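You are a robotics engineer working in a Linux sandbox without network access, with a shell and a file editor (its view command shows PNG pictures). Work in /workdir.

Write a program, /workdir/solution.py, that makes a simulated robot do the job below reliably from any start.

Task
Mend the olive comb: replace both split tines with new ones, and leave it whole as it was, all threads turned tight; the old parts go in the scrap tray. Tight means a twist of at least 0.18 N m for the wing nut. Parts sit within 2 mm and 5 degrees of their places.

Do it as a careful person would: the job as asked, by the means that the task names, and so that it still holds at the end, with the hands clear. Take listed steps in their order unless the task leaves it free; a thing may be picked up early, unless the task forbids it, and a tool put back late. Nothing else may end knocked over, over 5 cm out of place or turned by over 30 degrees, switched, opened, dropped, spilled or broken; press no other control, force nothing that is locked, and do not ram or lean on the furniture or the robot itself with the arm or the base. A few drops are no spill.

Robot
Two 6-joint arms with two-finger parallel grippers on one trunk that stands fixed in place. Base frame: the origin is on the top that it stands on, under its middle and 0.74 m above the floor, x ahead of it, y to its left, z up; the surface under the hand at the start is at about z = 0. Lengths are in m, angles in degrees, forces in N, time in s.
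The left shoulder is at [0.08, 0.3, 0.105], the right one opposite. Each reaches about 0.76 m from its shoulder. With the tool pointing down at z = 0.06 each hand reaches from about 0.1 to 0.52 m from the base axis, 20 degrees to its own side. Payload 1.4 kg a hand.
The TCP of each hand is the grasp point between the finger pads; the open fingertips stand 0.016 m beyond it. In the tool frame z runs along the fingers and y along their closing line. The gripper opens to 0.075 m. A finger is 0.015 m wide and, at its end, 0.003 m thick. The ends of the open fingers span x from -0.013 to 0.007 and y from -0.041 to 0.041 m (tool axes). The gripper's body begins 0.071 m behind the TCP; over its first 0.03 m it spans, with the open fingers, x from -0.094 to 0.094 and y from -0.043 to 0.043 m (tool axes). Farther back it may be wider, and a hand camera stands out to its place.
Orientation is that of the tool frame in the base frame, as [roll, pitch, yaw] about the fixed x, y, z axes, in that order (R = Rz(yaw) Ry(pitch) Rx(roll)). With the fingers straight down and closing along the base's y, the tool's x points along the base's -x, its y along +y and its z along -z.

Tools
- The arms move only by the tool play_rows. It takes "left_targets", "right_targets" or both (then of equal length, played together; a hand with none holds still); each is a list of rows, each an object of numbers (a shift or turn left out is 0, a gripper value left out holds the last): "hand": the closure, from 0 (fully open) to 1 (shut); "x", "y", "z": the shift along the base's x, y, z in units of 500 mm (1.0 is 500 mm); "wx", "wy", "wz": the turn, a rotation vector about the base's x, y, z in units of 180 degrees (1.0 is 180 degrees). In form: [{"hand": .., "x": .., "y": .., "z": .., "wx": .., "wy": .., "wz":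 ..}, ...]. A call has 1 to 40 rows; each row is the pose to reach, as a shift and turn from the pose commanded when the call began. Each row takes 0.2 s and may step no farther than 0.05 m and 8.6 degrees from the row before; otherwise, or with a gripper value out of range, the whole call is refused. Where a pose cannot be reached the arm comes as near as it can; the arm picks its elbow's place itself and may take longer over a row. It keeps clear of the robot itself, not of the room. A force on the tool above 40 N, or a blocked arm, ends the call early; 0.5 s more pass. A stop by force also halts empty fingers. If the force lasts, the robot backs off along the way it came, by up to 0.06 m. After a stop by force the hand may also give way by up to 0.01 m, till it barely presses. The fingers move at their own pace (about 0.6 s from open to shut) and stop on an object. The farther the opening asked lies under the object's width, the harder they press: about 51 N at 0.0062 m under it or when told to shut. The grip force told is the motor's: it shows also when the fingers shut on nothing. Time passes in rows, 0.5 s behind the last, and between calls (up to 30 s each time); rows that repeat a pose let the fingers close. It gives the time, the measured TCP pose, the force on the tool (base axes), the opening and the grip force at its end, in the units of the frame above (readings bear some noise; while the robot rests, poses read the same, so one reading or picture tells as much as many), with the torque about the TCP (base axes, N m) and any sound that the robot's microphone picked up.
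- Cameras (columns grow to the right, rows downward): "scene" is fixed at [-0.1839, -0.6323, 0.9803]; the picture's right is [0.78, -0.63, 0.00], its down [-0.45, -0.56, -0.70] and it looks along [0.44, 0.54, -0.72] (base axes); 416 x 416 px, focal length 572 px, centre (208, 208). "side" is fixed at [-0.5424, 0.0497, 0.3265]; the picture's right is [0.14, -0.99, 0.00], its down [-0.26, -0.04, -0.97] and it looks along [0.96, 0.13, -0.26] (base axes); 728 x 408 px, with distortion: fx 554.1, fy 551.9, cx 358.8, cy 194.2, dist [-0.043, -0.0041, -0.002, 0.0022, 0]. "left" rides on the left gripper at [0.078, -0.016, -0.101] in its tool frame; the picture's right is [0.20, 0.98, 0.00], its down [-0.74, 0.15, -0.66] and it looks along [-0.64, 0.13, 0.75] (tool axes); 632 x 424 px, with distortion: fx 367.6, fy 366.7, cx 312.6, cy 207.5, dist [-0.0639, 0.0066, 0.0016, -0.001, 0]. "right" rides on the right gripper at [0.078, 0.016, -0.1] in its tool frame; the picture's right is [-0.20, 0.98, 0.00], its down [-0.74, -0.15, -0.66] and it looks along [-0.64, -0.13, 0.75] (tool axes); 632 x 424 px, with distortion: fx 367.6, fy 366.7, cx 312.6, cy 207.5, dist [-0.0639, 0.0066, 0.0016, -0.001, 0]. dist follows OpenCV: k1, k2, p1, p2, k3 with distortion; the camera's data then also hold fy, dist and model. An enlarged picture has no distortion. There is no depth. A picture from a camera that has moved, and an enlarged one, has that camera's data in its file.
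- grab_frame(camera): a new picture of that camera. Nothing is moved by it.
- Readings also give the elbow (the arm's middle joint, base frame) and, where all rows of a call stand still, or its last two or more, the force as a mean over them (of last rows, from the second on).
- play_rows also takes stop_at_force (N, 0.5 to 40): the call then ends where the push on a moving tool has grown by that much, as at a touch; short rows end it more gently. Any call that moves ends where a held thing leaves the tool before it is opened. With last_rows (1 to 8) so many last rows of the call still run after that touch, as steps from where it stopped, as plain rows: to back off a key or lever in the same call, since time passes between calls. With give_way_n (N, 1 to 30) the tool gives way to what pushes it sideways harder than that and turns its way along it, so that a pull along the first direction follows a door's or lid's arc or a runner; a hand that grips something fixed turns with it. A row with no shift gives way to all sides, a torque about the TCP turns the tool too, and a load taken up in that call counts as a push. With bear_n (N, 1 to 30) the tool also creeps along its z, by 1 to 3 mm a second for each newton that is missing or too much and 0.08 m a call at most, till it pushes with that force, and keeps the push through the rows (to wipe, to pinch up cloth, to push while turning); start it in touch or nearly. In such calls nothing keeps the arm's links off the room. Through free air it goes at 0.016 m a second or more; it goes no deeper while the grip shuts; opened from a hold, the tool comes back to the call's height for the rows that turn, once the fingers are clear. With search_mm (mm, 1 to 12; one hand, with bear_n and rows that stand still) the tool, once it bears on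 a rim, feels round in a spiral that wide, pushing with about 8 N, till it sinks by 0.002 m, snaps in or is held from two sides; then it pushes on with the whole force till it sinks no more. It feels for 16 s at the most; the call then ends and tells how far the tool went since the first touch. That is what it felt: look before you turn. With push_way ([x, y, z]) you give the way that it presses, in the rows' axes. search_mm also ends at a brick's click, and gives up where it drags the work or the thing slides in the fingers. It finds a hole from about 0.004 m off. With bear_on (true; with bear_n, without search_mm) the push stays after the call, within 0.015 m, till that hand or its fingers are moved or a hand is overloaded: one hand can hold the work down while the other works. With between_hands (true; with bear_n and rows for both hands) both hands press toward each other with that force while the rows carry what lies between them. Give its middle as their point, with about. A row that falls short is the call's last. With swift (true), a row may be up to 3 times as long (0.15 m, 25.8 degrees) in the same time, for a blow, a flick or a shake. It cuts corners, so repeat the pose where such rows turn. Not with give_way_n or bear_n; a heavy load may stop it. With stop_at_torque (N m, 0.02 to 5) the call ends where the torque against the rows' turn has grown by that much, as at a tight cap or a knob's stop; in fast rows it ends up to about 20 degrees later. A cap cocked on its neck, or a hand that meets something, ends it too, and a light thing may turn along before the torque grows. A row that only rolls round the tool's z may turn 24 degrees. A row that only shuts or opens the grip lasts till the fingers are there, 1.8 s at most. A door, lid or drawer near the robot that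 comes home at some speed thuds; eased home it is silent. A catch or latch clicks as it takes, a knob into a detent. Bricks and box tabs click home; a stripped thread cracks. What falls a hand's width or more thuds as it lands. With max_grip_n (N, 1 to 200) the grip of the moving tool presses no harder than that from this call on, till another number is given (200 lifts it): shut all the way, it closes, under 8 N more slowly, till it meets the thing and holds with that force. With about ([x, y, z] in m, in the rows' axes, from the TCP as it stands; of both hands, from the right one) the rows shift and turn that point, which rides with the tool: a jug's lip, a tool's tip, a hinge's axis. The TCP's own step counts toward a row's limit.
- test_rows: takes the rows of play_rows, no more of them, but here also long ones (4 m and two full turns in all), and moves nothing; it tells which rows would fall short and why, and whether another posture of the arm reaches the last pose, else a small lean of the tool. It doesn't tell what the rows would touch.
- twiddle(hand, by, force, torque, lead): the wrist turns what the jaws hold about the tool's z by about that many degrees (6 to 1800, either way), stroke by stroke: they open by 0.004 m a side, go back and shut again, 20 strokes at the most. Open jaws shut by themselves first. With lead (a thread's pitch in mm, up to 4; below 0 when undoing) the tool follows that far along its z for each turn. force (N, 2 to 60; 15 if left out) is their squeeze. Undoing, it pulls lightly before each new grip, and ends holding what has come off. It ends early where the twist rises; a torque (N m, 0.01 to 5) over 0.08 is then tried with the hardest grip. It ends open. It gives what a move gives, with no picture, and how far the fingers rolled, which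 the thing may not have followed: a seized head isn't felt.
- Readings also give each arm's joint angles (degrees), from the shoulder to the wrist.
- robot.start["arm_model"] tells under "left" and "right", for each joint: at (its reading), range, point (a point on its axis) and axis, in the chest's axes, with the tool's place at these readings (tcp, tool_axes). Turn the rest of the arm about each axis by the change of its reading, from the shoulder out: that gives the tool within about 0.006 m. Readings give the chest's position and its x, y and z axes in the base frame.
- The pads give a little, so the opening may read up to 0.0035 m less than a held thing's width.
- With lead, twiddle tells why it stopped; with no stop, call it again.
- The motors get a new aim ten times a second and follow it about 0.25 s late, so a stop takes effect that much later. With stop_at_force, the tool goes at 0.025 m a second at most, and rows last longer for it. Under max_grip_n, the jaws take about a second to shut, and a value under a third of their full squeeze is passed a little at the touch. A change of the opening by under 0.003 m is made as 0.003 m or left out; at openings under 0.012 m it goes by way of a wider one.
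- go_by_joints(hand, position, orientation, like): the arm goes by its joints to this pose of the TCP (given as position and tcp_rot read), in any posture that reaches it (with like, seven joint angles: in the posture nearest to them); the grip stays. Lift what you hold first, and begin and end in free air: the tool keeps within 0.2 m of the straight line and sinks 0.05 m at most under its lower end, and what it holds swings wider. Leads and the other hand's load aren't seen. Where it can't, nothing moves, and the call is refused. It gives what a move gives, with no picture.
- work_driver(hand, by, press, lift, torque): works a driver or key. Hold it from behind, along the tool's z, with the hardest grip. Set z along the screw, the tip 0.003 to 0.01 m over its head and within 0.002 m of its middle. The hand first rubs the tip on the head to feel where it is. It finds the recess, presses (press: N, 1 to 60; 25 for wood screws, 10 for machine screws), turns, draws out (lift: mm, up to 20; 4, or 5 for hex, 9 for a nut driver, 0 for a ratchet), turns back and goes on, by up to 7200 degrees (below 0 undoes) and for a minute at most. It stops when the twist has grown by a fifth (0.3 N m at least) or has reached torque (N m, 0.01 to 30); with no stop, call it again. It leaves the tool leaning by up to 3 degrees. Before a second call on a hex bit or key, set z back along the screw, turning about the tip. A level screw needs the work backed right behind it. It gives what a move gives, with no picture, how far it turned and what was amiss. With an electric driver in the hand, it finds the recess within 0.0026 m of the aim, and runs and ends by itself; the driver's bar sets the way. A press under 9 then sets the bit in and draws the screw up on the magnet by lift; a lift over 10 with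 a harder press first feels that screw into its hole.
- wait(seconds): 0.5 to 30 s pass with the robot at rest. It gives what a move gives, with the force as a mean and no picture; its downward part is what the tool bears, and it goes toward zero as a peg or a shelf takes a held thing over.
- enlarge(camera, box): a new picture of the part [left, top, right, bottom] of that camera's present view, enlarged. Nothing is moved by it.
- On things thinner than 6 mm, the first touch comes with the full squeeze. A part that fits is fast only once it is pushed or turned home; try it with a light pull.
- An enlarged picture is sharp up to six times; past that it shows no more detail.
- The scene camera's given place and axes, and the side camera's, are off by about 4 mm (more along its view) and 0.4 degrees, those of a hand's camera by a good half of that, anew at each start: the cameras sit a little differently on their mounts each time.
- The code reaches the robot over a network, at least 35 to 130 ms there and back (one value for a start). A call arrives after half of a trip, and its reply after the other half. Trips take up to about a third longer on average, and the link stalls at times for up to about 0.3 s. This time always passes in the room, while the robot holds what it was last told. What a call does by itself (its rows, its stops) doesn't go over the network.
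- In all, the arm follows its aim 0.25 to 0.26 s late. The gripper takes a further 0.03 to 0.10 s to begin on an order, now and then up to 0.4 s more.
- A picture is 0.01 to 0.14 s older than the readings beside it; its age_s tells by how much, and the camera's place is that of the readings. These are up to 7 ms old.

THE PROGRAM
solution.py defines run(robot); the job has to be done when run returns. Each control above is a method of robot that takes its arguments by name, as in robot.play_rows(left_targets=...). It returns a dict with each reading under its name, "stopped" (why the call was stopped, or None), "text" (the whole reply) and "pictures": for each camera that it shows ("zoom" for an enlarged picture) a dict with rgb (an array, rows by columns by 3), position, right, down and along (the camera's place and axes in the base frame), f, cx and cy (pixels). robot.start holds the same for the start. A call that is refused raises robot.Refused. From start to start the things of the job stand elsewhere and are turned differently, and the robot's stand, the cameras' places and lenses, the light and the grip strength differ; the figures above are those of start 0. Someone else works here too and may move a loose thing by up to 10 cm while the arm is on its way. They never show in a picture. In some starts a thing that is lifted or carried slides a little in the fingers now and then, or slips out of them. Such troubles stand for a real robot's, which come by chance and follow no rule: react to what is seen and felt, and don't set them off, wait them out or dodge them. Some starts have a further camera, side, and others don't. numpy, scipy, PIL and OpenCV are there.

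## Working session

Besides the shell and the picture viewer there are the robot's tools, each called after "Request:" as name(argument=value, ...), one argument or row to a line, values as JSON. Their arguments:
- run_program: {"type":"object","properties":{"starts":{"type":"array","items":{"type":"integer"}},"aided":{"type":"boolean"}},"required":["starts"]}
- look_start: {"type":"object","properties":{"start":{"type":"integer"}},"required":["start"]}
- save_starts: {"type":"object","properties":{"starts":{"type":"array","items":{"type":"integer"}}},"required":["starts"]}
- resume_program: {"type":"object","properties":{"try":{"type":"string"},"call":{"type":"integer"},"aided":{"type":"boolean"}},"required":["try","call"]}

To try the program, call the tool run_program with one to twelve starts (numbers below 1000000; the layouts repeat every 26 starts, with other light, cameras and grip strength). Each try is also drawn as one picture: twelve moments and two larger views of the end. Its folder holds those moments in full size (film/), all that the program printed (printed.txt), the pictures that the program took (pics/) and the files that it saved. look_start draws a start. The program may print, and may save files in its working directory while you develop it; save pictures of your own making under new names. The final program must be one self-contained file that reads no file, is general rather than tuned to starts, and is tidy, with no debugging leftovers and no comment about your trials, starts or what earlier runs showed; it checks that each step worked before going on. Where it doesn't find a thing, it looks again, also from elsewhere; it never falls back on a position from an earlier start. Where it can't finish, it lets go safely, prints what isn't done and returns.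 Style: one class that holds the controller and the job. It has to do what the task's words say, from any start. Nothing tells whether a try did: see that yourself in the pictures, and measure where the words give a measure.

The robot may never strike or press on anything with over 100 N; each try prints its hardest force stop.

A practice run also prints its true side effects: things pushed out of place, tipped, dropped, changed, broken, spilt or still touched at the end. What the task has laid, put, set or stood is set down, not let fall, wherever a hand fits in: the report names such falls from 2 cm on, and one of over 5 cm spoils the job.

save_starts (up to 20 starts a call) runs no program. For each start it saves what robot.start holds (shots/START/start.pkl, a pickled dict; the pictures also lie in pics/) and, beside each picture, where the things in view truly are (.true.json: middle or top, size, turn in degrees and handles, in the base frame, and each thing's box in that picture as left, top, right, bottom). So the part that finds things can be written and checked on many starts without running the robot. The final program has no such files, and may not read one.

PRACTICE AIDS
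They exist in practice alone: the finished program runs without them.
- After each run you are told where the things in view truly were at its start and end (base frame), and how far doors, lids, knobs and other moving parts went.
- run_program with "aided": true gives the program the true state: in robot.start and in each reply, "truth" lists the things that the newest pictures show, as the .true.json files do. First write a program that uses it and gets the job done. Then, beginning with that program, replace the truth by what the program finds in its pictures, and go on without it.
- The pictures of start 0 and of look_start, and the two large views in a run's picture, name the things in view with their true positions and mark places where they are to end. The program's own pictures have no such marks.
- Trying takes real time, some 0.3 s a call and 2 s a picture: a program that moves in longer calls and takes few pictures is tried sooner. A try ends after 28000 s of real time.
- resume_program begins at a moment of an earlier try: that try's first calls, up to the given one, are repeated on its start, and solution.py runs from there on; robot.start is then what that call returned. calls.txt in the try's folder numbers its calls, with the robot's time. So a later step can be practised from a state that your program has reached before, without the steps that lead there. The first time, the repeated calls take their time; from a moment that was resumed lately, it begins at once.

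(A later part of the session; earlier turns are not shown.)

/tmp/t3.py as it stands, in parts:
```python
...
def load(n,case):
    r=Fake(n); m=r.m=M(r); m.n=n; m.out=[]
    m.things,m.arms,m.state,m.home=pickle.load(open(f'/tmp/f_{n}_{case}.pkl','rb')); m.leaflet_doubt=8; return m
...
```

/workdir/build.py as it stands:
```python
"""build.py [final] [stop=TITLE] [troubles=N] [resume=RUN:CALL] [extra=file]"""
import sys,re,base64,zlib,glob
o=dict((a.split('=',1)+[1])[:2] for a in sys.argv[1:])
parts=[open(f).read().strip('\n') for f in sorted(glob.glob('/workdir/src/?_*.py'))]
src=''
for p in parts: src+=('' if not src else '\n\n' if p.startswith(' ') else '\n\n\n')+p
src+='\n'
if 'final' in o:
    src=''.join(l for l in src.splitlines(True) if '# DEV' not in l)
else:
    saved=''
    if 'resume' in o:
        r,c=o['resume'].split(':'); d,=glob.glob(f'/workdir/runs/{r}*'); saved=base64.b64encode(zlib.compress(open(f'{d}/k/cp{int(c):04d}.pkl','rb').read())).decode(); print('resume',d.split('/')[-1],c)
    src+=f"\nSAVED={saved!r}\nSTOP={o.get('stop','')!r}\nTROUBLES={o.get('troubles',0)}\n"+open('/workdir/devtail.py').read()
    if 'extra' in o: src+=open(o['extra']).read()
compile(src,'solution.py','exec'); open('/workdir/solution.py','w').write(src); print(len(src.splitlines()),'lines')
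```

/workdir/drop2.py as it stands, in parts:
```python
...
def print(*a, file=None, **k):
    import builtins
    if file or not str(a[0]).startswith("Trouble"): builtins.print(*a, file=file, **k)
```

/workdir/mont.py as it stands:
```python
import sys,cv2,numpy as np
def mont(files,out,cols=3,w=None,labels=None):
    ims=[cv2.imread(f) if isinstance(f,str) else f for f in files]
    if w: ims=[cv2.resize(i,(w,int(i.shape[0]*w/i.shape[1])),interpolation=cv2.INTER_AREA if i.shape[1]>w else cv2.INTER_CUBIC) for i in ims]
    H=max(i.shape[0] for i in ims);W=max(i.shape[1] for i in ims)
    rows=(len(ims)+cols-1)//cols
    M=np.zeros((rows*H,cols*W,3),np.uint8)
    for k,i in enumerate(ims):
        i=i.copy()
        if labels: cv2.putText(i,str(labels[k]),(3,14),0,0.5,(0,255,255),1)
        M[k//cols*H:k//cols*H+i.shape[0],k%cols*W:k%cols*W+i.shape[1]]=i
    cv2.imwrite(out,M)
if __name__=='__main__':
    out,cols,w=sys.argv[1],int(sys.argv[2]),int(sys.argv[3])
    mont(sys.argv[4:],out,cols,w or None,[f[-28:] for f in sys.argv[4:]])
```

Request:
run_program(
  starts=[662,663,664,665,666,667,668,669],
  aided=true,
)

```text
start 662: the program ran to its end; ended at 993 s after 715 calls; force stops 0; side effects: none; picture: runs/053_start662/film.png
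truly, at the start (base frame, m): olive comb middle [0.386, 0.262, 0.026], turned -162.0 degrees; tine middle [0.499, 0.297, 0.058], turned -162.0 degrees; tine middle [0.594, 0.417, 0.054], turned -135.0 degrees; tine middle [0.453, 0.283, 0.058], turned -162.0 degrees; tine middle [0.43, 0.276, 0.058], turned -162.0 degrees; tine middle [0.559, 0.382, 0.054], turned -135.0 degrees; tine middle [0.384, 0.261, 0.058], turned -162.0 degrees; keeper bar middle [0.442, 0.279, 0.036], turned -162.0 degrees; wing nut middle [0.542, 0.311, 0.053], turned -162.0 degrees; wing nut middle [0.342, 0.247, 0.053], turned -162.0 degrees; split tine middle [0.476, 0.29, 0.058], turned -162.0 degrees; split tine middle [0.407, 0.268, 0.058], turned -162.0 degrees; scrap tray top [0.27, -0.064, 0.004], turned -104.0 degrees; scrap tray middle [0.27, -0.064, 0.014], turned -104.0 degrees; leaflet middle [0.639, 0.031, 0.133], turned -132.0 degrees
truly, at the end (base frame, m): olive comb middle [0.361, 0.268, 0.026], turned -162.0 degrees; tine middle [0.474, 0.304, 0.058], turned -157.0 degrees; tine middle [0.451, 0.297, 0.058], turned 144.0 degrees; tine middle [0.428, 0.29, 0.058], turned -155.0 degrees; tine middle [0.405, 0.282, 0.058], turned -163.0 degrees; tine middle [0.382, 0.275, 0.058], turned 141.0 degrees; tine middle [0.359, 0.268, 0.058], turned -155.0 degrees; keeper bar middle [0.417, 0.286, 0.036], turned -162.0 degrees; wing nut middle [0.516, 0.318, 0.053], turned -71.0 degrees; wing nut middle [0.316, 0.254, 0.052], turned 130.0 degrees; split tine middle [0.273, -0.09, 0.01], turned -91.0 degrees; split tine middle [0.272, -0.061, 0.01], turned -103.0 degrees; scrap tray top [0.27, -0.064, 0.004], turned -104.0 degrees; scrap tray middle [0.27, -0.064, 0.014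], turned -104.0 degrees
The comb is mended.

start 663: the program ran to its end; ended at 839 s after 569 calls; force stops 0; side effects: none; picture: runs/053_start663/film.png
truly, at the start (base frame, m): olive comb middle [0.336, 0.232, 0.026], turned -112.0 degrees; tine middle [0.38, 0.342, 0.058], turned -112.0 degrees; tine middle [0.594, 0.417, 0.054], turned -135.0 degrees; tine middle [0.362, 0.297, 0.058], turned -112.0 degrees; tine middle [0.353, 0.275, 0.058], turned -112.0 degrees; tine middle [0.559, 0.382, 0.054], turned -135.0 degrees; tine middle [0.335, 0.231, 0.058], turned -112.0 degrees; keeper bar middle [0.358, 0.286, 0.036], turned -112.0 degrees; wing nut middle [0.397, 0.384, 0.053], turned -112.0 degrees; wing nut middle [0.319, 0.189, 0.053], turned -112.0 degrees; split tine middle [0.371, 0.32, 0.058], turned -112.0 degrees; split tine middle [0.344, 0.253, 0.058], turned -112.0 degrees; scrap tray top [0.134, 0.053, 0.004], turned -138.0 degrees; leaflet middle [0.515, -0.032, 0.133], turned -122.0 degrees; scrap tray middle [0.134, 0.053, 0.014], turned -138.0 degrees
truly, at the end (base frame, m): olive comb middle [0.331, 0.234, 0.026], turned -118.0 degrees; tine middle [0.385, 0.338, 0.058], turned -117.0 degrees; tine middle [0.374, 0.317, 0.058], turned -179.0 degrees; tine middle [0.363, 0.296, 0.058], turned -117.0 degrees; tine middle [0.352, 0.274, 0.058], turned -120.0 degrees; tine middle [0.341, 0.253, 0.058], turned -165.0 degrees; tine middle [0.33, 0.232, 0.058], turned -116.0 degrees; keeper bar middle [0.358, 0.285, 0.036], turned -118.0 degrees; wing nut middle [0.406, 0.378, 0.053], turned -26.0 degrees; wing nut middle [0.309, 0.192, 0.053], turned 135.0 degrees; split tine middle [0.12, 0.062,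 0.01], turned 51.0 degrees; split tine middle [0.088, 0.096, 0.01], turned 129.0 degrees; scrap tray top [0.134, 0.053, 0.004], turned -138.0 degrees; leaflet middle [0.515, -0.032, 0.133], turned -122.0 degrees
Trouble: the second nut is not where it was
The comb is mended.

start 664: the program ran to its end; ended at 1225 s after 819 calls; force stops 0; side effects: none; picture: runs/053_start664/film.png
truly, at the start (base frame, m): olive comb middle [0.448, 0.104, 0.026], turned -9.0 degrees; tine middle [0.332, 0.122, 0.058], turned -9.0 degrees; tine middle [0.235, -0.025, 0.054], turned 0.0 degrees; tine middle [0.379, 0.115, 0.058], turned -9.0 degrees; tine middle [0.403, 0.111, 0.058], turned -9.0 degrees; tine middle [0.285, -0.025, 0.054], turned 0.0 degrees; tine middle [0.45, 0.104, 0.058], turned -9.0 degrees; keeper bar middle [0.391, 0.113, 0.036], turned -9.0 degrees; wing nut middle [0.287, 0.129, 0.053], turned -9.0 degrees; wing nut middle [0.495, 0.097, 0.053], turned -9.0 degrees; split tine middle [0.355, 0.119, 0.058], turned -9.0 degrees; split tine middle [0.426, 0.108, 0.058], turned -9.0 degrees; scrap tray top [0.746, -0.133, 0.004], turned 30.0 degrees; leaflet middle [0.569, 0.288, 0.133], turned -5.0 degrees; scrap tray middle [0.746, -0.133, 0.014], turned 30.0 degrees
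truly, at the end (base frame, m): olive comb middle [0.435, 0.103, 0.026], turned -20.0 degrees; tine middle [0.324, 0.144, 0.058], turned -5.0 degrees; tine middle [0.414, 0.111, 0.058], turned 26.0 degrees; tine middle [0.369, 0.127, 0.058], turned -5.0 degrees; tine middle [0.392, 0.119, 0.058], turned -14.0 degrees; tine middle [0.347, 0.135, 0.058], turned -34.0 degrees; tine middle [0.437, 0.103, 0.058], turned -6.0 degrees; keeper bar middle [0.381, 0.123, 0.036], turned -20.0 degrees; wing nut middle [0.282, 0.159, 0.053], turned 36.0 degrees; wing nut middle [0.479, 0.087, 0.053], turned 176.0 degrees; split tine middle [0.705, -0.088, 0.01], turned 131.0 degrees; split tine middle [0.742, -0.172, 0.01], turned -144.0 degrees; scrap tray top [0.746, -0.133, 0.004], turned 30.0 degrees; leaflet middle [0.569, 0.288, 0.133], turned -5.0 degrees
Trouble: the fingers do not hold the second nut
Trouble: the second nut is not where it was
Trouble: the left camera cannot be brought to look
Trouble: the left camera cannot be brought to look
Trouble: the left camera cannot be brought to look
Trouble: the fingers do not hold the second nut
Trouble: the second nut is not where it was
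The comb is mended.

start 665: the program ran to its end; ended at 1011 s after 712 calls; force stops 0; side effects: none; picture: runs/053_start665/film.png
truly, at the start (base frame, m): olive comb middle [0.32, -0.154, 0.026], turned -19.0 degrees; tine middle [0.208, -0.116, 0.058], turned -19.0 degrees; tine middle [0.235, -0.025, 0.054], turned 0.0 degrees; tine middle [0.254, -0.131, 0.058], turned -19.0 degrees; tine middle [0.276, -0.139, 0.058], turned -19.0 degrees; tine middle [0.285, -0.025, 0.054], turned 0.0 degrees; tine middle [0.322, -0.155, 0.058], turned -19.0 degrees; keeper bar middle [0.265, -0.135, 0.036], turned -19.0 degrees; wing nut middle [0.166, -0.101, 0.053], turned -19.0 degrees; wing nut middle [0.364, -0.169, 0.053], turned -19.0 degrees; split tine middle [0.231, -0.124, 0.058], turned -19.0 degrees; split tine middle [0.299, -0.147, 0.058], turned -19.0 degrees; scrap tray top [0.562, 0.035, 0.004], turned 105.0 degrees; leaflet middle [0.641, 0.298, 0.133], turned 3.0 degrees; scrap tray middle [0.562, 0.035, 0.014], turned 105.0 degrees
truly, at the end (base frame, m): olive comb middle [0.318, -0.144, 0.026], turned -24.0 degrees; tine middle [0.211, -0.096, 0.058], turned -25.0 degrees; tine middle [0.232, -0.106, 0.058], turned -6.0 degrees; tine middle [0.254, -0.115, 0.058], turned -25.0 degrees; tine middle [0.276, -0.125, 0.058], turned -27.0 degrees; tine middle [0.298, -0.134, 0.058], turned 22.0 degrees; tine middle [0.32, -0.144, 0.058], turned -25.0 degrees; keeper bar middle [0.266, -0.12, 0.036], turned -24.0 degrees; wing nut middle [0.169, -0.078, 0.053], turned 5.0 degrees; wing nut middle [0.361, -0.163, 0.053], turned -14.0 degrees; split tine middle [0.563, 0.037, 0.01], turned 97.0 degrees; split tine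 middle [0.537, 0.027, 0.018], turned 15.0 degrees; scrap tray top [0.562, 0.035, 0.004], turned 105.0 degrees; leaflet middle [0.641, 0.298, 0.133], turned 3.0 degrees; scrap tray middle [0.562, 0.035, 0.014], turned 105.0 degrees
The comb is mended.

start 666: the program ran to its end; ended at 928 s after 683 calls; force stops 0; side effects: none; picture: runs/053_start666/film.png
truly, at the start (base frame, m): olive comb middle [0.345, -0.107, 0.026], turned -12.0 degrees; tine middle [0.23, -0.084, 0.058], turned -12.0 degrees; tine middle [0.078, 0.099, 0.054], turned -45.0 degrees; tine middle [0.277, -0.093, 0.058], turned -12.0 degrees; tine middle [0.3, -0.098, 0.058], turned -12.0 degrees; tine middle [0.113, 0.064, 0.054], turned -45.0 degrees; tine middle [0.347, -0.108, 0.058], turned -12.0 degrees; keeper bar middle [0.289, -0.096, 0.036], turned -12.0 degrees; wing nut middle [0.186, -0.075, 0.053], turned -12.0 degrees; wing nut middle [0.391, -0.117, 0.053], turned -12.0 degrees; split tine middle [0.253, -0.089, 0.058], turned -12.0 degrees; split tine middle [0.324, -0.103, 0.058], turned -12.0 degrees; scrap tray top [0.478, -0.424, 0.004], turned -42.0 degrees; scrap tray middle [0.478, -0.424, 0.014], turned -42.0 degrees; leaflet middle [0.554, 0.066, 0.133], turned -45.0 degrees
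truly, at the end (base frame, m): olive comb middle [0.332, -0.127, 0.026], turned -22.0 degrees; tine middle [0.223, -0.082, 0.058], turned -34.0 degrees; tine middle [0.311, -0.118, 0.058], turned -82.0 degrees; tine middle [0.267, -0.1, 0.058], turned -25.0 degrees; tine middle [0.289, -0.109, 0.058], turned -21.0 degrees; tine middle [0.245, -0.091, 0.058], turned -67.0 degrees; tine middle [0.334, -0.128, 0.058], turned -35.0 degrees; keeper bar middle [0.279, -0.105, 0.036], turned -22.0 degrees; wing nut middle [0.181, -0.065, 0.053], turned 161.0 degrees; wing nut middle [0.375, -0.145, 0.052], turned -25.0 degrees; split tine middle [0.497, -0.423, 0.01], turned 102.0 degrees; split tine middle [0.449, -0.417, 0.01], turned -20.0 degrees; scrap tray top [0.478, -0.424, 0.004], turned -42.0 degrees; leaflet middle [0.554, 0.066, 0.133], turned -45.0 degrees
The comb is mended.

start 667: the program ran to its end; ended at 951 s after 634 calls; force stops 0; side effects: none; picture: runs/053_start667/film.png
truly, at the start (base frame, m): olive comb middle [0.306, 0.222, 0.026], turned -172.0 degrees; tine middle [0.423, 0.238, 0.058], turned -172.0 degrees; tine middle [0.559, 0.382, 0.054], turned -135.0 degrees; tine middle [0.375, 0.232, 0.058], turned -172.0 degrees; tine middle [0.351, 0.228, 0.058], turned -172.0 degrees; tine middle [0.523, 0.346, 0.054], turned -135.0 degrees; tine middle [0.304, 0.221, 0.058], turned -172.0 degrees; keeper bar middle [0.363, 0.23, 0.036], turned -172.0 degrees; wing nut middle [0.467, 0.245, 0.053], turned -172.0 degrees; wing nut middle [0.259, 0.215, 0.053], turned -172.0 degrees; split tine middle [0.399, 0.235, 0.058], turned -172.0 degrees; split tine middle [0.328, 0.225, 0.058], turned -172.0 degrees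; scrap tray top [0.204, -0.19, 0.004], turned -152.0 degrees; scrap tray middle [0.204, -0.19, 0.014], turned -152.0 degrees; leaflet middle [0.595, 0.072, 0.133], turned -139.0 degrees
truly, at the end (base frame, m): olive comb middle [0.325, 0.216, 0.026], turned -170.0 degrees; tine middle [0.441, 0.236, 0.058], turned -169.0 degrees; tine middle [0.418, 0.232, 0.058], turned 145.0 degrees; tine middle [0.394, 0.228, 0.058], turned -165.0 degrees; tine middle [0.371, 0.224, 0.058], turned -170.0 degrees; tine middle [0.347, 0.219, 0.058], turned 127.0 degrees; tine middle [0.323, 0.215, 0.058], turned 177.0 degrees; keeper bar middle [0.383, 0.225, 0.036], turned -170.0 degrees; wing nut middle [0.486, 0.244, 0.053], turned -28.0 degrees; wing nut middle [0.279, 0.207, 0.053], turned -176.0 degrees; split tine middle [0.21, -0.212, 0.01], turned 125.0 degrees; split tine middle [0.178, -0.153, 0.01], turned 136.0 degrees; scrap tray top [0.204, -0.191, 0.004], turned -152.0 degrees; scrap tray middle [0.204, -0.191, 0.014], turned -152.0 degrees
The comb is mended.

start 668: the program ran to its end; ended at 1092 s after 755 calls; force stops 0; side effects: none; picture: runs/053_start668/film.png
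truly, at the start (base frame, m): olive comb middle [0.28, 0.275, 0.026], turned -61.0 degrees; tine middle [0.223, 0.378, 0.058], turned -61.0 degrees; tine middle [0.594, 0.417, 0.054], turned -135.0 degrees; tine middle [0.246, 0.336, 0.058], turned -61.0 degrees; tine middle [0.258, 0.315, 0.058], turned -61.0 degrees; tine middle [0.559, 0.382, 0.054], turned -135.0 degrees; tine middle [0.281, 0.273, 0.058], turned -61.0 degrees; keeper bar middle [0.252, 0.326, 0.036], turned -61.0 degrees; wing nut middle [0.201, 0.418, 0.053], turned -61.0 degrees; wing nut middle [0.302, 0.234, 0.053], turned -61.0 degrees; split tine middle [0.235, 0.357, 0.058], turned -61.0 degrees; split tine middle [0.269, 0.294, 0.058], turned -61.0 degrees; scrap tray top [0.157, -0.08, 0.004], turned -109.0 degrees; scrap tray middle [0.157, -0.08, 0.014], turned -109.0 degrees; leaflet middle [0.497, -0.068, 0.133], turned -136.0 degrees
truly, at the end (base frame, m): olive comb middle [0.244, 0.269, 0.026], turned -72.0 degrees; tine middle [0.208, 0.381, 0.058], turned -76.0 degrees; tine middle [0.215, 0.358, 0.058], turned -117.0 degrees; tine middle [0.223, 0.335, 0.058], turned -72.0 degrees; tine middle [0.23, 0.312, 0.058], turned -72.0 degrees; tine middle [0.238, 0.29, 0.058], turned -86.0 degrees; tine middle [0.245, 0.267, 0.058], turned -71.0 degrees; keeper bar middle [0.226, 0.324, 0.036], turned -72.0 degrees; wing nut middle [0.194, 0.424, 0.053], turned -36.0 degrees; wing nut middle [0.259, 0.224, 0.053], turned -17.0 degrees; split tine middle [0.217, -0.117, 0.01], turned -23.0 degrees; split tine middle [0.153, -0.028, 0.01], turned -106.0 degrees; scrap tray top [0.157, -0.08, 0.004], turned -109.0 degrees; scrap tray middle [0.157, -0.08, 0.014], turned -109.0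 degrees; leaflet middle [0.497, -0.068, 0.133], turned -136.0 degrees
Trouble: the left hand cannot get into place
Trouble: the left hand cannot get into place
The comb is mended.

start 669: the program ran to its end; ended at 1026 s after 703 calls; force stops 0; side effects: none; picture: runs/053_start669/film.png
truly, at the start (base frame, m): olive comb middle [0.24, -0.016, 0.026], turned -55.0 degrees; tine middle [0.172, 0.08, 0.058], turned -55.0 degrees; tine middle [0.275, 0.265, 0.054], turned -90.0 degrees; tine middle [0.199, 0.041, 0.058], turned -55.0 degrees; tine middle [0.213, 0.021, 0.058], turned -55.0 degrees; tine middle [0.275, 0.215, 0.054], turned -90.0 degrees; tine middle [0.241, -0.018, 0.058], turned -55.0 degrees; keeper bar middle [0.206, 0.031, 0.036], turned -55.0 degrees; wing nut middle [0.146, 0.117, 0.053], turned -55.0 degrees; wing nut middle [0.267, -0.055, 0.053], turned -55.0 degrees; split tine middle [0.186, 0.061, 0.058], turned -55.0 degrees; split tine middle [0.227, 0.002, 0.058], turned -55.0 degrees; scrap tray top [0.289, -0.36, 0.004], turned -74.0 degrees; scrap tray middle [0.289, -0.36, 0.014], turned -74.0 degrees; leaflet middle [0.527, 0.023, 0.133], turned -79.0 degrees
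truly, at the end (base frame, m): olive comb middle [0.235, -0.041, 0.026], turned -63.0 degrees; tine middle [0.182, 0.064, 0.058], turned -67.0 degrees; tine middle [0.193, 0.043, 0.058], turned 125.0 degrees; tine middle [0.203, 0.022, 0.058], turned -68.0 degrees; tine middle [0.215, 0.0, 0.058], turned -51.0 degrees; tine middle [0.226, -0.021, 0.058], turned -155.0 degrees; tine middle [0.237, -0.043, 0.058], turned -79.0 degrees; keeper bar middle [0.209, 0.011, 0.036], turned -62.0 degrees; wing nut middle [0.161, 0.104, 0.053], turned 2.0 degrees; wing nut middle [0.257, -0.082, 0.053], turned -81.0 degrees; split tine middle [0.293, -0.35, 0.01], turned 142.0 degrees; split tine middle [0.313, -0.382, 0.01], turned -123.0 degrees; scrap tray top [0.289, -0.36, 0.004], turned -74.0 degrees; scrap tray middle [0.289, -0.36, 0.014], turned -74.0 degrees
The comb is mended.
```

```bash
cd /workdir && python3 build.py final; python3 - <<'EOF'
import glob,re
for d in sorted(glob.glob('runs/053_*')):
    for l in open(d+'/log.txt'):
        if 'PROBE' in l:
            v=[(int(a),int(b),int(c),float(t)) for a,b,c,t in re.findall(r'(\d+):(-?\d+),(-?\d+),(-?[\d.]+)',l)]
            mv=[t for a,b,c,t in v if b>=2]
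            print(d[-3:],l.split()[3],'moving at',mv[:4],'max',max(t for *_,t in v),'nut',v[-1][1],'comb',v[-1][2])
EOF
for s in 663 664 668; do echo == $s; grep -n "TROUBLE\|=====" runs/053_start$s/log.txt | grep -B1 TROUBLE | cut -c1-200; done
```

```text
2485 lines
662 second moving at [0.43, 0.53, 0.43, 0.53] max 0.53 nut 5 comb 5
662 first moving at [0.6, 0.62, 0.71, 0.69] max 0.71 nut 8 comb 0
663 second moving at [0.55, 0.42, 0.47] max 0.55 nut 2 comb 4
663 first moving at [0.53, 0.46, 0.48, 0.52] max 0.56 nut 8 comb 2
664 second moving at [] max 0.4 nut 1 comb 6
664 first moving at [0.68, 0.83, 0.72, 0.68] max 0.83 nut 4 comb 4
665 second moving at [0.48, 0.49] max 0.49 nut 3 comb 4
665 first moving at [0.53, 0.57, 0.71, 0.62] max 0.71 nut 9 comb 1
666 second moving at [0.44, 0.53, 0.5, 0.46] max 0.55 nut 5 comb 4
666 first moving at [0.41, 0.6] max 0.6 nut 2 comb 4
667 second moving at [] max 0.62 nut -1 comb 4
667 first moving at [0.37, 0.44, 0.45, 0.46] max 0.46 nut 9 comb 0
668 second moving at [0.34, 0.46, 0.35, 0.4] max 0.46 nut 8 comb 4
668 first moving at [] max 0.43 nut 1 comb 4
669 second moving at [0.42, 0.44, 0.37, 0.41] max 0.44 nut 8 comb 1
669 first moving at [] max 0.42 nut 1 comb 4
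== 663
491:365 569 ===== tighten the second nut cpu 47
502:368 571 TROUBLE RuntimeError: the second nut is not where it was ['insist', 'fit_nut', 'start_thread', 'pick', 'take', 'approach', 'see', 'lose']
== 664
171:112 202 ===== take off the second nut cpu 42
179:117 209 TROUBLE RuntimeError: the fingers do not hold the second nut ['insist', 'lay_aside', 'undo', 'grip_nut', 'close_on']
--
673:477 736 ===== tighten the second nut cpu 92
684:480 739 TROUBLE RuntimeError: the second nut is not where it was ['insist', 'fit_nut', 'start_thread', 'pick', 'take', 'approach', 'see', 'lose']
818:490 755 TROUBLE RuntimeError: the left camera cannot be brought to look ['insist', 'recover', 'retrieve', 'seek', 'track', 'views_of', 'viewpoint']
928:498 762 TROUBLE RuntimeError: the left camera cannot be brought to look ['insist', 'recover', 'retrieve', 'seek', 'track', 'views_of', 'viewpoint']
1050:507 775 TROUBLE RuntimeError: the left camera cannot be brought to look ['insist', 'recover', 'retrieve', 'seek', 'track', 'views_of', 'viewpoint']
1362:552 844 TROUBLE RuntimeError: the fingers do not hold the second nut ['insist', 'fit_nut', 'start_thread', 'pick', 'take', 'close_on']
1374:558 854 TROUBLE RuntimeError: the second nut is not where it was ['insist', 'fit_nut', 'start_thread', 'pick', 'arrange', 'relay', 'take', 'approach', 'see', 'lose']
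== 668
337:264 461 ===== fit the first spare cpu 65
349:274 471 TROUBLE RuntimeError: the left hand cannot get into place ['insist', 'fit', 'pick', 'take', 'approach']
362:283 481 TROUBLE RuntimeError: the left hand cannot get into place ['insist', 'fit', 'pick', 'take', 'approach']
```

```bash
cd /workdir && sed -n '684,1400p' runs/053_start664/log.txt | grep -v " match " | cut -c1-170 | head -70; sed -n '/def viewpoint/,/def peek/p' src/e_sight.py; sed -n '/def views_of/,$p' src/e_sight.py
```

```text
480 739 TROUBLE RuntimeError: the second nut is not where it was ['insist', 'fit_nut', 'start_thread', 'pick', 'take', 'approach', 'see', 'lose']
488 748 track second nut q 0.78 193.0 [110. 167.   0.  -2.   2. -96.]
490 755 TROUBLE RuntimeError: the left camera cannot be brought to look ['insist', 'recover', 'retrieve', 'seek', 'track', 'views_of', 'viewpoint']
498 762 track second nut q 0.77 190.0 [110. 167.   2.  -2.   1. -95.]
498 762 TROUBLE RuntimeError: the left camera cannot be brought to look ['insist', 'recover', 'retrieve', 'seek', 'track', 'views_of', 'viewpoint']
507 775 track second nut q 0.78 193.0 [109. 166.   1.   0.   2.  85.]
507 775 TROUBLE RuntimeError: the left camera cannot be brought to look ['insist', 'recover', 'retrieve', 'seek', 'track', 'views_of', 'viewpoint']
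515 786 track second nut q 0.77 179.0 [109. 166.   2.  -2.   1. -95.]
521 796 track second nut q 0.73 436.0 [112. 168.   4.   3.   0.  84.]
521 796 fallen second nut True z 0 lean 0
521 796 strokes second nut left 6 126.0 least 3.5
521 796 relay second nut
522 805 pick second nut right cost 7.1 rank 3
531 817 closed on second nut 15.8
533 820 closed on second nut 15.8
533 820 put second nut lean 0 cost 0.0
537 825 closed on second nut 15.8
542 834 pick second nut left cost 4.3 rank 0
545 837 spot left second nut 0.43 [431.  71.  90.]
545 837 spot left second nut 0.43 [432.  71. -92.]
545 837 spot left second nut 0.41 [358.   4. 109.]
552 844 closed on second nut 0.0
552 844 TROUBLE RuntimeError: the fingers do not hold the second nut ['insist', 'fit_nut', 'start_thread', 'pick', 'take', 'close_on']
555 850 strokes second nut right 18 -144.0 least 4.2
555 850 relay second nut
555 850 pick second nut left cost 6.0 rank 0
558 854 spot left second nut 0.51 [ 427.   66. -135.]
558 854 spot left second nut 0.51 [426.  65.  42.]
558 854 spot left second nut 0.49 [ 438.   71. -180.]
558 854 TROUBLE RuntimeError: the second nut is not where it was ['insist', 'fit_nut', 'start_thread', 'pick', 'arrange', 'relay', 'take', 'approach', 'see', 'lose']
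    def viewpoint(self, hand, points, opening, avoid=()):
        """A free tool pose whose camera sees the points, in a posture unlike those to avoid."""
        mount, lens = self.arms[hand].mount, self.lenses[hand]
        best = np.clip(0.7 * norm(np.ptp(points, axis=0)), 220, 380)
        heading, slope, away, roll, above, aside = self.rng.uniform(
            [0, 20, best - 30, -45, 0, -22], [360, 75, best + 320, 45, 22, 22], (25000, 6)).T
        poses = (move(*points.mean(0)) @ spin("z", heading) @ spin("x", -90 - slope) @ move(z=-away)
                 @ spin("z", roll) @ spin("x", -above) @ spin("y", aside) @ inv(mount))
        joints = self.posture(hand, poses)
        before_pole = SIDES[hand] * joints[:, 0] > -90
        good = (self.room(hand, joints) > 2) & (poses[:, 2, 3] > 120) & before_pole
        poses, joints = poses[good], joints[good]
        seen = apply(inv(poses @ mount), points).reshape(-1, 3)
        cover = [(hand_cover(opening), inv(mount))]
        cover += [(self.shape(name).solids, inv(mount) @ self.things[name].place)
                  for name in self.children(hand)]
        covered = cast(cover, seen / norm(seen, axis=1)[:, None])[1] > 0
        outside = (np.abs(seen[:, :2]) * lens["f"] > seen[:, 2:] * [290, 185]).any(1)
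        costs = (25 * (covered | outside).reshape(-1, len(points)).mean(1) + cramp(joints) / 3
                 + joint_distance(joints, self.joints(hand)) / 100 + np.abs(away[good] - best) / 35)
        if len(avoid):
            unlike = norm((joints[:, None] - avoid) * [1, 1, 1, 1, 1.5, 0.6], axis=2).min(1)
            costs = costs - np.minimum(unlike, 70) / 8
        index, _ = self.choose(hand, poses, costs, 0, WIDEST, need=22)
        if index is None:
            raise RuntimeError(f"the {hand} camera cannot be brought to look")
        return poses[index]

    def landmarks(self, name):
        """A few points spread over a thing and what it carries."""
        points = np.vstack([self.corners(part) for part in self.family(name)])
        chosen = [points[0]]
        while len(chosen) < 12:
            chosen.append(points[norm(points[:, None] - chosen, axis=2).min(1).argmax()])
        return np.array(chosen)

    def inspect(self, hand, name):
        """Go and look at a resting thing."""
        self.travel(hand, self.viewpoint(hand, self.landmarks(name), self.opening(hand)))
        return self.see(hand, name) or self.lose(name)

    def peek(self, hand, name):
    def views_of(self, hand, points):
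        """Yield three views of some points, each from another side."""
        postures, middle = [], points.mean(0)
        for _ in range(3):
            self.travel(hand, self.viewpoint(hand, points, WIDEST, postures), WIDEST)
            postures.append(self.joints(hand))
            yield self.look(hand, middle, 1.1 * norm(points - middle, axis=1).max() + 30)

    def in_tray(self, hand, name):
        """Whether the tray shows this split tine as well as any that came before."""
        others, tray = len(set(self.children("tray")) - {name}), self.pose("tray")
        floor = apply(tray, np.stack(grid([-55, -18, 18, 55], [-70, -23, 23, 70], [10]), -1))
        tines_in_tray = lambda *a: (lambda v: self.note("COUNT", others, v) or v)(globals()["tines_in_tray"](*a))  # DEV
        return any(tines_in_tray(view, tray) > others for view in self.views_of(hand, floor))

    def is_seated(self, hand, name, near):
        """Whether a lost part is in a seat that it had, or was to have, near this point."""
        thing = self.things[name]
        for thing.parent, thing.place in thing.seats.items():
            away = norm(self.pose(name)[:2, 3] - near)
            if thing.parent == "tray":
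                if away < 150 and self.in_tray(hand, name):
                    return True
            elif thing.parent and away < 40:
                view = self.inspect(hand, thing.parent)
                if thing.kind == "nut" and self.nut_on_stud(view, name) or self.sits(hand, name):
                    return True
        return False

    def seek(self, hand, name):
        """Whether a lost part is found: in its seat, near where it was, or anywhere else."""
        thing, near = self.things[name], self.lost[name][:2, 3]
        if self.is_seated(hand, name, near):
            return True
        for size in (90, 160, 0, 240):
            thing.parent, thing.place, thing.rest = None, None, HANDLING[thing.kind].rest
            if size:
                area = np.c_[border(size, size)[::3] + near, np.full(10, 20)]
                rough = self.track(hand, area, name)
                thing.place = rough.pose if rough.quality > 0.4 else None
            else:
                self.search_table([name])
            if thing.place is not None:
                found = self.track(hand, self.landmarks(name), name)
                least = 0.52 if name in NUTS else 0.6
                if found.good and found.count > 150 and found.quality > least:
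                    thing.place = found.pose
                    lowest = self.corners(name)[:, 2].min()
                    self.put(name, None, move(z=-lowest * (lowest < 9)) @ found.pose)
                    return True
        return False

    def weigh_tines(self, view):
        """Add to each tine in the comb how orange its visible points look."""
        parts = [(self.shape(part).solids, inv(view.pose) @ self.pose(part))
                 for part in self.family("comb")] + view.cover
        orange, shank = colour_maps(view, 1.5)[ORANGE], np.linspace((0, 0, 35), (0, 0, 80), 12)
        for name in self.children("comb"):
            if self.things[name].kind == "tine":
                seen = apply(inv(view.pose) @ self.pose(name), shank)
                pixels = project(view, seen)
                reach, _, _ = cast(parts, rays_of(view, pixels))
                shown = ((np.abs(reach - norm(seen, axis=1)) < 12) & (pixels > 0).all(1)
                         & (pixels < view.size - 1).all(1))
                self.orange.setdefault(name, []).extend(sample_at(orange, pixels[None])[0][shown])

    def viewpoint(self, hand, points, opening, avoid=()):
        """A free tool pose whose camera sees the points, in a posture unlike those to avoid."""
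        mount, lens = self.arms[hand].mount, self.lenses[hand]
        best = np.clip(0.7 * norm(np.ptp(points, axis=0)), 220, 380)
        heading, slope, away, roll, above, aside = self.rng.uniform(
            [0, 20, best - 30, -45, 0, -22], [360, 75, best + 320, 45, 22, 22], (25000, 6)).T
        poses = (move(*points.mean(0)) @ spin("z", heading) @ spin("x", -90 - slope) @ move(z=-away)
                 @ spin("z", roll) @ spin("x", -above) @ spin("y", aside) @ inv(mount))
        joints = self.posture(hand, poses)
        before_pole = SIDES[hand] * joints[:, 0] > -90
        good = (self.room(hand, joints) > 2) & (poses[:, 2, 3] > 120) & before_pole
        poses, joints = poses[good], joints[good]
        seen = apply(inv(poses @ mount), points).reshape(-1, 3)
        cover = [(hand_cover(opening), inv(mount))]
        cover += [(self.shape(name).solids, inv(mount) @ self.things[name].place)
                  for name in self.children(hand)]
        covered = cast(cover, seen / norm(seen, axis=1)[:, None])[1] > 0
        outside = (np.abs(seen[:, :2]) * lens["f"] > seen[:, 2:] * [290, 185]).any(1)
        costs = (25 * (covered | outside).reshape(-1, len(points)).mean(1) + cramp(joints) / 3
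                 + joint_distance(joints, self.joints(hand)) / 100 + np.abs(away[good] - best) / 35)
        if len(avoid):
            unlike = norm((joints[:, None] - avoid) * [1, 1, 1, 1, 1.5, 0.6], axis=2).min(1)
            costs = costs - np.minimum(unlike, 70) / 8
        index, _ = self.choose(hand, poses, costs, 0, WIDEST, need=22)
        if index is None:
            raise RuntimeError(f"the {hand} camera cannot be brought to look")
        return poses[index]

    def landmarks(self, name):
        """A few points spread over a thing and what it carries."""
        points = np.vstack([self.corners(part) for part in self.family(name)])
        chosen = [points[0]]
        while len(chosen) < 12:
            chosen.append(points[norm(points[:, None] - chosen, axis=2).min(1).argmax()])
        return np.array(chosen)

    def inspect(self, hand, name):
        """Go and look at a resting thing."""
        self.travel(hand, self.viewpoint(hand, self.landmarks(name), self.opening(hand)))
        return self.see(hand, name) or self.lose(name)

    def peek(self, hand, name):
        """Look at a resting thing that is hidden from here, from a little aside if that does."""
        poses = self.pose(hand) @ move(y=SIDES[hand] * np.array([-50, 50]))
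        index, _ = self.choose(hand, poses, np.array([0, 3]), 0, self.opening(hand), need=4)
        if index is not None:
            self.travel(hand, poses[index])
        return index is not None and self.see(hand, name, clearly=True) or self.inspect(hand, name)

    def calibrate(self, hand):
        """Find how the camera sits on the hand, and the joints' offsets, from views of the comb."""
        arm, fingers, views = self.arms[hand], [], []
        given = inv(arm.given_mount), spread((2.3, 2.3, 4.5), 0.25, arm.given_mount)
        for opening in (75, 45, 20, 60, 30) * 3:
            postures = [view.joints for view in views]
            viewpoint = self.viewpoint(hand, self.landmarks("comb"), opening, postures)
            self.travel(hand, viewpoint, opening)
            if len(fingers) < 4:
                close = self.look(hand, apply(self.pose(hand), [-5, 0, 5]), 42)
                fingers.append((close, [(finger_solids(self.opening(hand)), EYE)], ()))
                seat = fit(fingers, *given, reaches=(40, 25, 15, 8, 5, 3))
                self.note("fingers q %.2f" % seat.quality, to_vector(seat.pose @ arm.given_mount).round(2))  # DEV
                arm.mount = inv(seat.pose)
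            view = self.look(hand)
            found = self.match_standing(view, "comb", self.level("comb"), 6, 3, True)
            if not views or found.quality < 0.62:
                found = best_of([found] + self.spot(view, "comb"))
            if not found.good:
                self.find("comb")
                continue
            found = self.match(view, "comb", found.pose, spread(10, 5))
            found.joints, self.things["comb"].place = self.joints(hand) - arm.offsets, found.pose
            self.weigh_tines(view)
            views.append(found)
            while not self.solve_offsets(hand, views, seat) and len(views) > 1:
                del views[0]
            if len(views) == 5:
                arm.calibrated = True
                return
        raise RuntimeError(f"cannot calibrate the {hand} arm")

    def solve_offsets(self, hand, views, seat):
        """Fit the offsets and the camera's seat to the views; tells whether they agree."""
        arm, anchor = self.arms[hand], flatten(self.pose("comb"))
        joints = np.array([view.joints for view in views])
        seen = np.array([view.seen for view in views])
        play = [spread(0.7, 0.25, inv(view.seen) @ seat.pose) for view in views]
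        weights = inv(np.linalg.cholesky([view.cov + cov for view, cov in zip(views, play)]))
        usual = np.array([0.5, 0.6, 0.7, 2.5, 1.5, 2.7, 1.5, 100, 100, 100])

        def unpack(x):
            base = true_base(hand, x[:6]) + [0, 0, x[6]]
            return x[:6], base, anchor @ planar(*x[7:10]), inv(seat.pose @ from_vector(x[10:]))

        def misses(x):
            offsets, base, comb, mount = unpack(x)
            errors = to_vector(inv(forward(base, joints + offsets) @ mount @ seen) @ comb)
            return np.r_[(weights @ errors[..., None]).ravel(), x[:10] / usual,
                         np.linalg.solve(np.linalg.cholesky(seat.cov), x[10:])]

        solved = least_squares(misses, np.zeros(16), loss="soft_l1", f_scale=2)
        self.note("offsets", len(views), solved.x[:7].round(2), "cost %.1f" % solved.cost, np.abs(solved.fun).max().round(1))  # DEV
        arm.offsets, arm.base, self.things["comb"].place, arm.mount = unpack(solved.x)
        return np.abs(solved.fun).max() < 7
```

```bash
cd /workdir && awk '$1>=533 && $1<=575' runs/053_start664/log.txt | grep -v "^545.*match\|^558.*match" | awk '!($1>=559 && /match/)' | cut -c1-130 | head -50; ls runs/053_start664/k/05[3-6]*.jpg | xargs -n1 basename | tr '\n' ' '; cat nu.py; sed -n '/def spot/,/def nut_on_stud/p' src/e_sight.py | head -90
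```

```text
533 820 closed on second nut 15.8
533 820 put second nut lean 0 cost 0.0
535 823 match right second nut q 0.69 n 154 [ 0.2 -0.4 -0.1  0.1  0.6 -0.1] False
537 825 closed on second nut 15.8
542 834 pick second nut left cost 4.3 rank 0
544 837 match left second nut q 0.58 n 256 [-2.9  0.7 -1.1 -0.4  0.3  1.5] False
544 837 match left second nut q 0.57 n 259 [-3.   0.6 -1.  -0.4  0.4  1.6] True
545 837 spot left second nut 0.43 [431.  71.  90.]
545 837 spot left second nut 0.43 [432.  71. -92.]
545 837 spot left second nut 0.41 [358.   4. 109.]
552 844 closed on second nut 0.0
552 844 TROUBLE RuntimeError: the fingers do not hold the second nut ['insist', 'fit_nut', 'start_thread', 'pick', 'take', 'close_
555 850 strokes second nut right 18 -144.0 least 4.2
555 850 relay second nut
555 850 pick second nut left cost 6.0 rank 0
557 854 match left second nut q 0.08 n 274 [-1.3  0.3  0.3  0.1 -0.  -0.2] False
557 854 match left second nut q 0.16 n 148 [19.8 -7.7  0.1  0.  -0.1 -8.3] True
558 854 spot left second nut 0.51 [ 427.   66. -135.]
558 854 spot left second nut 0.51 [426.  65.  42.]
558 854 spot left second nut 0.49 [ 438.   71. -180.]
558 854 TROUBLE RuntimeError: the second nut is not where it was ['insist', 'fit_nut', 'start_thread', 'pick', 'arrange', 'relay',
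567 868 track second nut q 0.49 20.0 [ 345. -118.    7.   52.  103.  111.]
573 880 track second nut q 0.42 105.0 [ 342. -106.    7.   53.   82.   63.]
0535.jpg 0544.jpg 0545.jpg 0557.jpg 0558.jpg 0563.jpg 0565.jpg 0567.jpg 0569.jpg import pickle,json,time,sys
exec(''.join(open('/workdir/src/%s.py'%f).read() for f in('a_geom','b_shapes','c_vision','d_robot','e_sight','f_job')))
from mont import mont
np.set_printoptions(precision=2,suppress=True,linewidth=200)
def paint(view,scale=1):
    im=cv2.resize(np.clip(view.image[...,::-1],0,255).astype(np.uint8),None,fx=scale,fy=scale)
    for P,w in getattr(view,'marks',[]):
        for p,t in zip(((P+.5)*scale-.5)*16,w): cv2.circle(im,(int(p[0]),int(p[1])),14,(255,255,0) if t>.4 else (255,0,255),-1,cv2.LINE_AA,4)
    return im
def wire(im,view,solids,T,col=(0,0,255),scale=1):
    for s in solids:
        for a,b in zip(s.starts,s.ends): cv2.line(im,*[tuple((project(view,apply(inv(view.pose)@T,p))*scale).astype(int).tolist()) for p in(a,b)],col,1,cv2.LINE_AA)
def truth(s):
    t=json.load(open(f'/workdir/shots/{s}/pics/000_scene.true.json'))['things']; o={}
    P=lambda x:planar(x['centre'][0]*1000,x['centre'][1]*1000,x['yaw'])
    for x in t:
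        if 'centre' in x:
            k={'keeper bar':'comb','scrap tray':'tray','leaflet':'leaflet'}.get(x['name'])
            if k: o[k]=P(x)
    o['block']=flatten(np.mean([P(x) for x in t if x['name']=='tine' and abs(x['centre'][2]-.054)<.002],0)); return o
def offline(s):
    m=CombMender(Record(start=pickle.load(open(f'/workdir/shots/{s}/start.pkl','rb')))); m.note=lambda *a:None
    for k,T in truth(s).items(): m.things[k].place=T
    return m
import glob
def replay(run,n):
    """the model and view as they were at a look"""
    d,=glob.glob(f'/workdir/runs/{run}'); k=pickle.load(open(f'{d}/k/{n:04d}.pkl','rb')); s=int(d.split('start')[-1])
    m=CombMender(Record(start=pickle.load(open(f'/workdir/shots/{s%26}/start.pkl','rb')))); m.note=lambda *a:None; m.keep=lambda v:None
    for a,b in k['things'].items(): m.things[a].__dict__.update(b.__dict__)
    m.arms,m.state=k['arms'],k['state']; cam=k['camera']; m.truth=k['truth']
    pic=dict(k['pic'],rgb=cv2.imdecode(k['pic']['rgb'],1)); m.robot.enlarge=lambda **a:{'pictures':{'zoom':pic}}; m.whites[cam]=k['white']
    return m,m.look(cam)
def shot(run,n):
    """a picture of a run without the dev log, as a view"""
    d,=glob.glob(f'/workdir/runs/{run}'); p=json.load(open(f'{d}/pics/{n:03d}_zoom.json')); p['rgb']=cv2.imread(f'{d}/pics/{n:03d}_zoom.png')[...,::-1].copy()
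    v=make_view(p,camera_pose(p)); v.cover=[]; return v
def shots(run):
    d,=glob.glob(f'/workdir/runs/{run}')
    return sorted((int(f.split('/')[-1].split('_')[0]),camera_pose(json.load(open(f)))) for f in glob.glob(f'{d}/pics/*_zoom.json'))
    def spot(self, view, name):
        """Search a whole view for a thing that rests on the table."""
        thing, matches = self.things[name], []
        before, thing.place = thing.place, thing.rest
        points = np.vstack([moved(self.pose(part), self.shape(part).probes)
                            for part in self.family(name)])
        thing.place = None

        def allowed(places):
            x, y, yaw = places.T
            good = (x > -80) & (np.hypot(x, y) < 1000)
            if name == "leaflet":
                return good & (y * np.cos(yaw * RAD) > (x + 100) * np.sin(yaw * RAD))
            if name == "bar" and before is not None:  # its ends look alike; it keeps its way round
                good &= np.cos((yaw - yaw_of(before)) * RAD) > 0
            return good & (self.gaps(np.c_[x, y, 0 * x + 10][:, None], np.zeros(1)) > 0)

        least = points[:, 4].clip(0).sum() * {"leaflet": 0.35, "tray": 0.5}.get(name, 0.2)
        for merit, place in locate(view, points, allowed, self.rng, 3):
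            self.note("spot", view.camera, name, "%.2f" % (merit / points[:, 4].clip(0).sum()), place.round())  # DEV
            if merit > least:
                least = max(least, 0.75 * merit)
                thing.place = planar(*place) @ thing.rest
                close = view if view.camera in SIDES else self.look_at(view.camera, name)
                matches.append(self.match_standing(close, name, thing.place, 6, 4))
        thing.place = before
        enough = 0 if thing.kind in ("nut", "tine", "split") else 80
        return [found for found in matches if found.good and found.count > enough]

    def search_table(self, names):
        """Look for things all over the table, swinging the arms about; gives those not found."""
        missing = list(names)
        for swing in (None, 50, 15, -25, 80, -55):
            for hand in SIDES if swing is not None else ():
                self.park(hand, swing)
            for camera in sorted(self.lenses, key=lambda camera: camera in SIDES):
                view = self.look(camera)
                for name in list(missing):
                    matches = self.spot(view, name)
                    if matches:
                        self.things[name].place = best_of(matches).pose
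                        self.things[name].place = self.level(name)
                        missing.remove(name)
                if not missing:
                    return []
        return missing

    def find(self, *names):
        missing = self.search_table(names)
        if missing:
            raise RuntimeError(f"cannot find the {' or the '.join(missing)}")

    def see(self, hand, name, clearly=False):
        """Correct a resting thing's place by the hand's camera; gives the view if it shows."""
        prior = self.level(name)
        view = self.look_at(hand, name)
        found = self.match_standing(view, name, prior, 4, 3)
        if found.count < 50:
            return None
        if found.quality < 0.64:
            found = best_of([found, self.match_standing(view, name, prior, 15, 12, True)])
        if found.quality < 0.58:
            if clearly:
                return None
            found = best_of([found] + self.spot(self.look(hand), name))
        if not found.good:
            self.lose(name)
        if name in ("comb", "bar") and "bar" not in self.children(hand):
            found = self.along_row(view, name, found)
        self.things[name].place = found.pose
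        return view

    def along_row(self, view, name, found):
        """The match, or a better one by whole steps along a row of like tines or holes."""
        best, step = found, TINE_PLACES[1] - TINE_PLACES[0]
        for way in (-step, step):
            for prior in found.pose @ move(way * np.arange(1, 6)):
                rival = self.match_standing(view, name, prior, 4, 3)
                if rival.quality < 0.7 * found.quality:
                    break
                if rival.count > 0.6 * found.count and rival.quality > best.quality + 0.025:
                    self.note("ALIAS", name)  # DEV
                    best = rival
        return best

    def lose(self, name):
        self.lost[name] = self.pose(name)
        raise RuntimeError(f"the {name} is not where it was")

    def see_held(self, hand):
```

```bash
cd /workdir && awk '$1>=573 && $1<=680' runs/053_start664/log.txt | grep -v " match " | cut -c1-130 | head -30; k=runs/053_start664/k; python3 mont.py v/a.png 3 400 $k/0535.jpg $k/0544.jpg $k/0545.jpg $k/0557.jpg $k/0558.jpg $k/0571.jpg; python3 - <<'EOF'
import pickle,numpy as np
L=pickle.load(open('runs/053_start664/calls.pkl','rb'))
last=None
for n,k,a,r in L:
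    if 520<=n<=600 and r.get('truth'):
        t=r['truth']; t=t['things'] if isinstance(t,dict) else t
        v=[(np.round(np.array(x['centre'])*1000).tolist(),round(x['yaw'])) for x in t if x['name']=='wing nut' and 'centre' in x and abs(x['centre'][2]-.053)>.003]
        if v!=last: print(n,k,v,np.round(np.array(r['left_position'])*1000) if 'left_position' in r else '',r.get('left_gripper_width'))
        last=v
EOF
```

```text
573 880 track second nut q 0.42 105.0 [ 342. -106.    7.   53.   82.   63.]
579 896 track second nut q 0.63 141.0 [ 440.   66.   -1.   -5.   -3. -156.]
585 910 track second nut q 0.57 517.0 [435.  65.  -3.  -0.   1.  26.]
585 910 fallen second nut True z 0 lean 0
585 910 strokes second nut left 6 126.0 least 3.5
585 910 relay second nut
585 910 pick second nut left cost 8.9 rank 0
593 926 closed on second nut 15.8
595 929 closed on second nut 15.8
595 929 put second nut lean 0 cost 0.0
599 933 closed on second nut 15.8
603 938 pick second nut left cost 5.1 rank 0
606 939 spot left second nut 0.50 [432.  70.  89.]
606 939 spot left second nut 0.49 [432.  71. -92.]
606 939 spot left second nut 0.47 [368. -38. -83.]
612 946 closed on second nut 16.2
614 948 closed on second nut 15.8
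624 957 hover [ 0.2 -0.5  0.7]
625 959 sinks [-0.2  0.1 -3.4  0.4  0.3  0.2] [3.7, -4.4, 5.5]
628 964 pull second nut 48.9 -> 47.9
630 969 strokes second nut left 6 120.0 least 3.7
631 969 height 48.86 seen 49.12
633 972 closed on second nut 15.8
635 979 height 48.29 seen 48.43
638 983 closed on second nut 15.8
640 989 height 47.70 seen 47.85
643 993 closed on second nut 15.8
645 1000 height 47.12 seen 47.28
647 1003 closed on second nut 15.8
649 1009 height 46.54 seen 46.62
520 play_rows [([117.0, 167.0, 11.0], -97)] [159. 118. 122.] 0.0745
531 play_rows [([118.0, 167.0, 11.0], -97)] [307. 258. 178.] 0.0745
532 play_rows [] [307. 258. 178.] 0.0745
534 play_rows [([431.0, 70.0, 60.0], -89)] [307. 258. 178.] 0.0745
536 play_rows [([430.0, 69.0, 58.0], -89)] [307. 258. 178.] 0.0745
537 play_rows [([430.0, 69.0, 57.0], -89)] [307. 258. 178.] 0.0745
538 play_rows [([431.0, 68.0, 12.0], -89)] [307. 258. 178.] 0.0745
539 play_rows [([432.0, 69.0, 12.0], -89)] [307. 258. 178.] 0.0745
540 play_rows [([432.0, 69.0, 11.0], -89)] [307. 258. 178.] 0.0745
547 play_rows [([436.0, 70.0, 13.0], -88)] [432.  64.  29.] 0.0234
548 play_rows [([437.0, 71.0, 13.0], -87)] [433.  64.  29.] 0.0234
550 play_rows [([438.0, 72.0, 13.0], -87)] [434.  65.  28.] 0.0234
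552 play_rows [([435.0, 67.0, 12.0], -142)] [430.  66.  30.] 0.0
553 play_rows [([434.0, 64.0, 12.0], -156)] [430.  66.  30.] 0.0101
554 play_rows [([434.0, 64.0, 11.0], -156)] [431.  68. 127.] 0.0101
594 play_rows [] [430.  61.  62.] 0.0158
598 play_rows [([429.0, 65.0, 58.0], 90)] [430.  62.  70.] 0.0158
600 play_rows [([431.0, 67.0, 11.0], 90)] [432.  63.  22.] 0.0158
```

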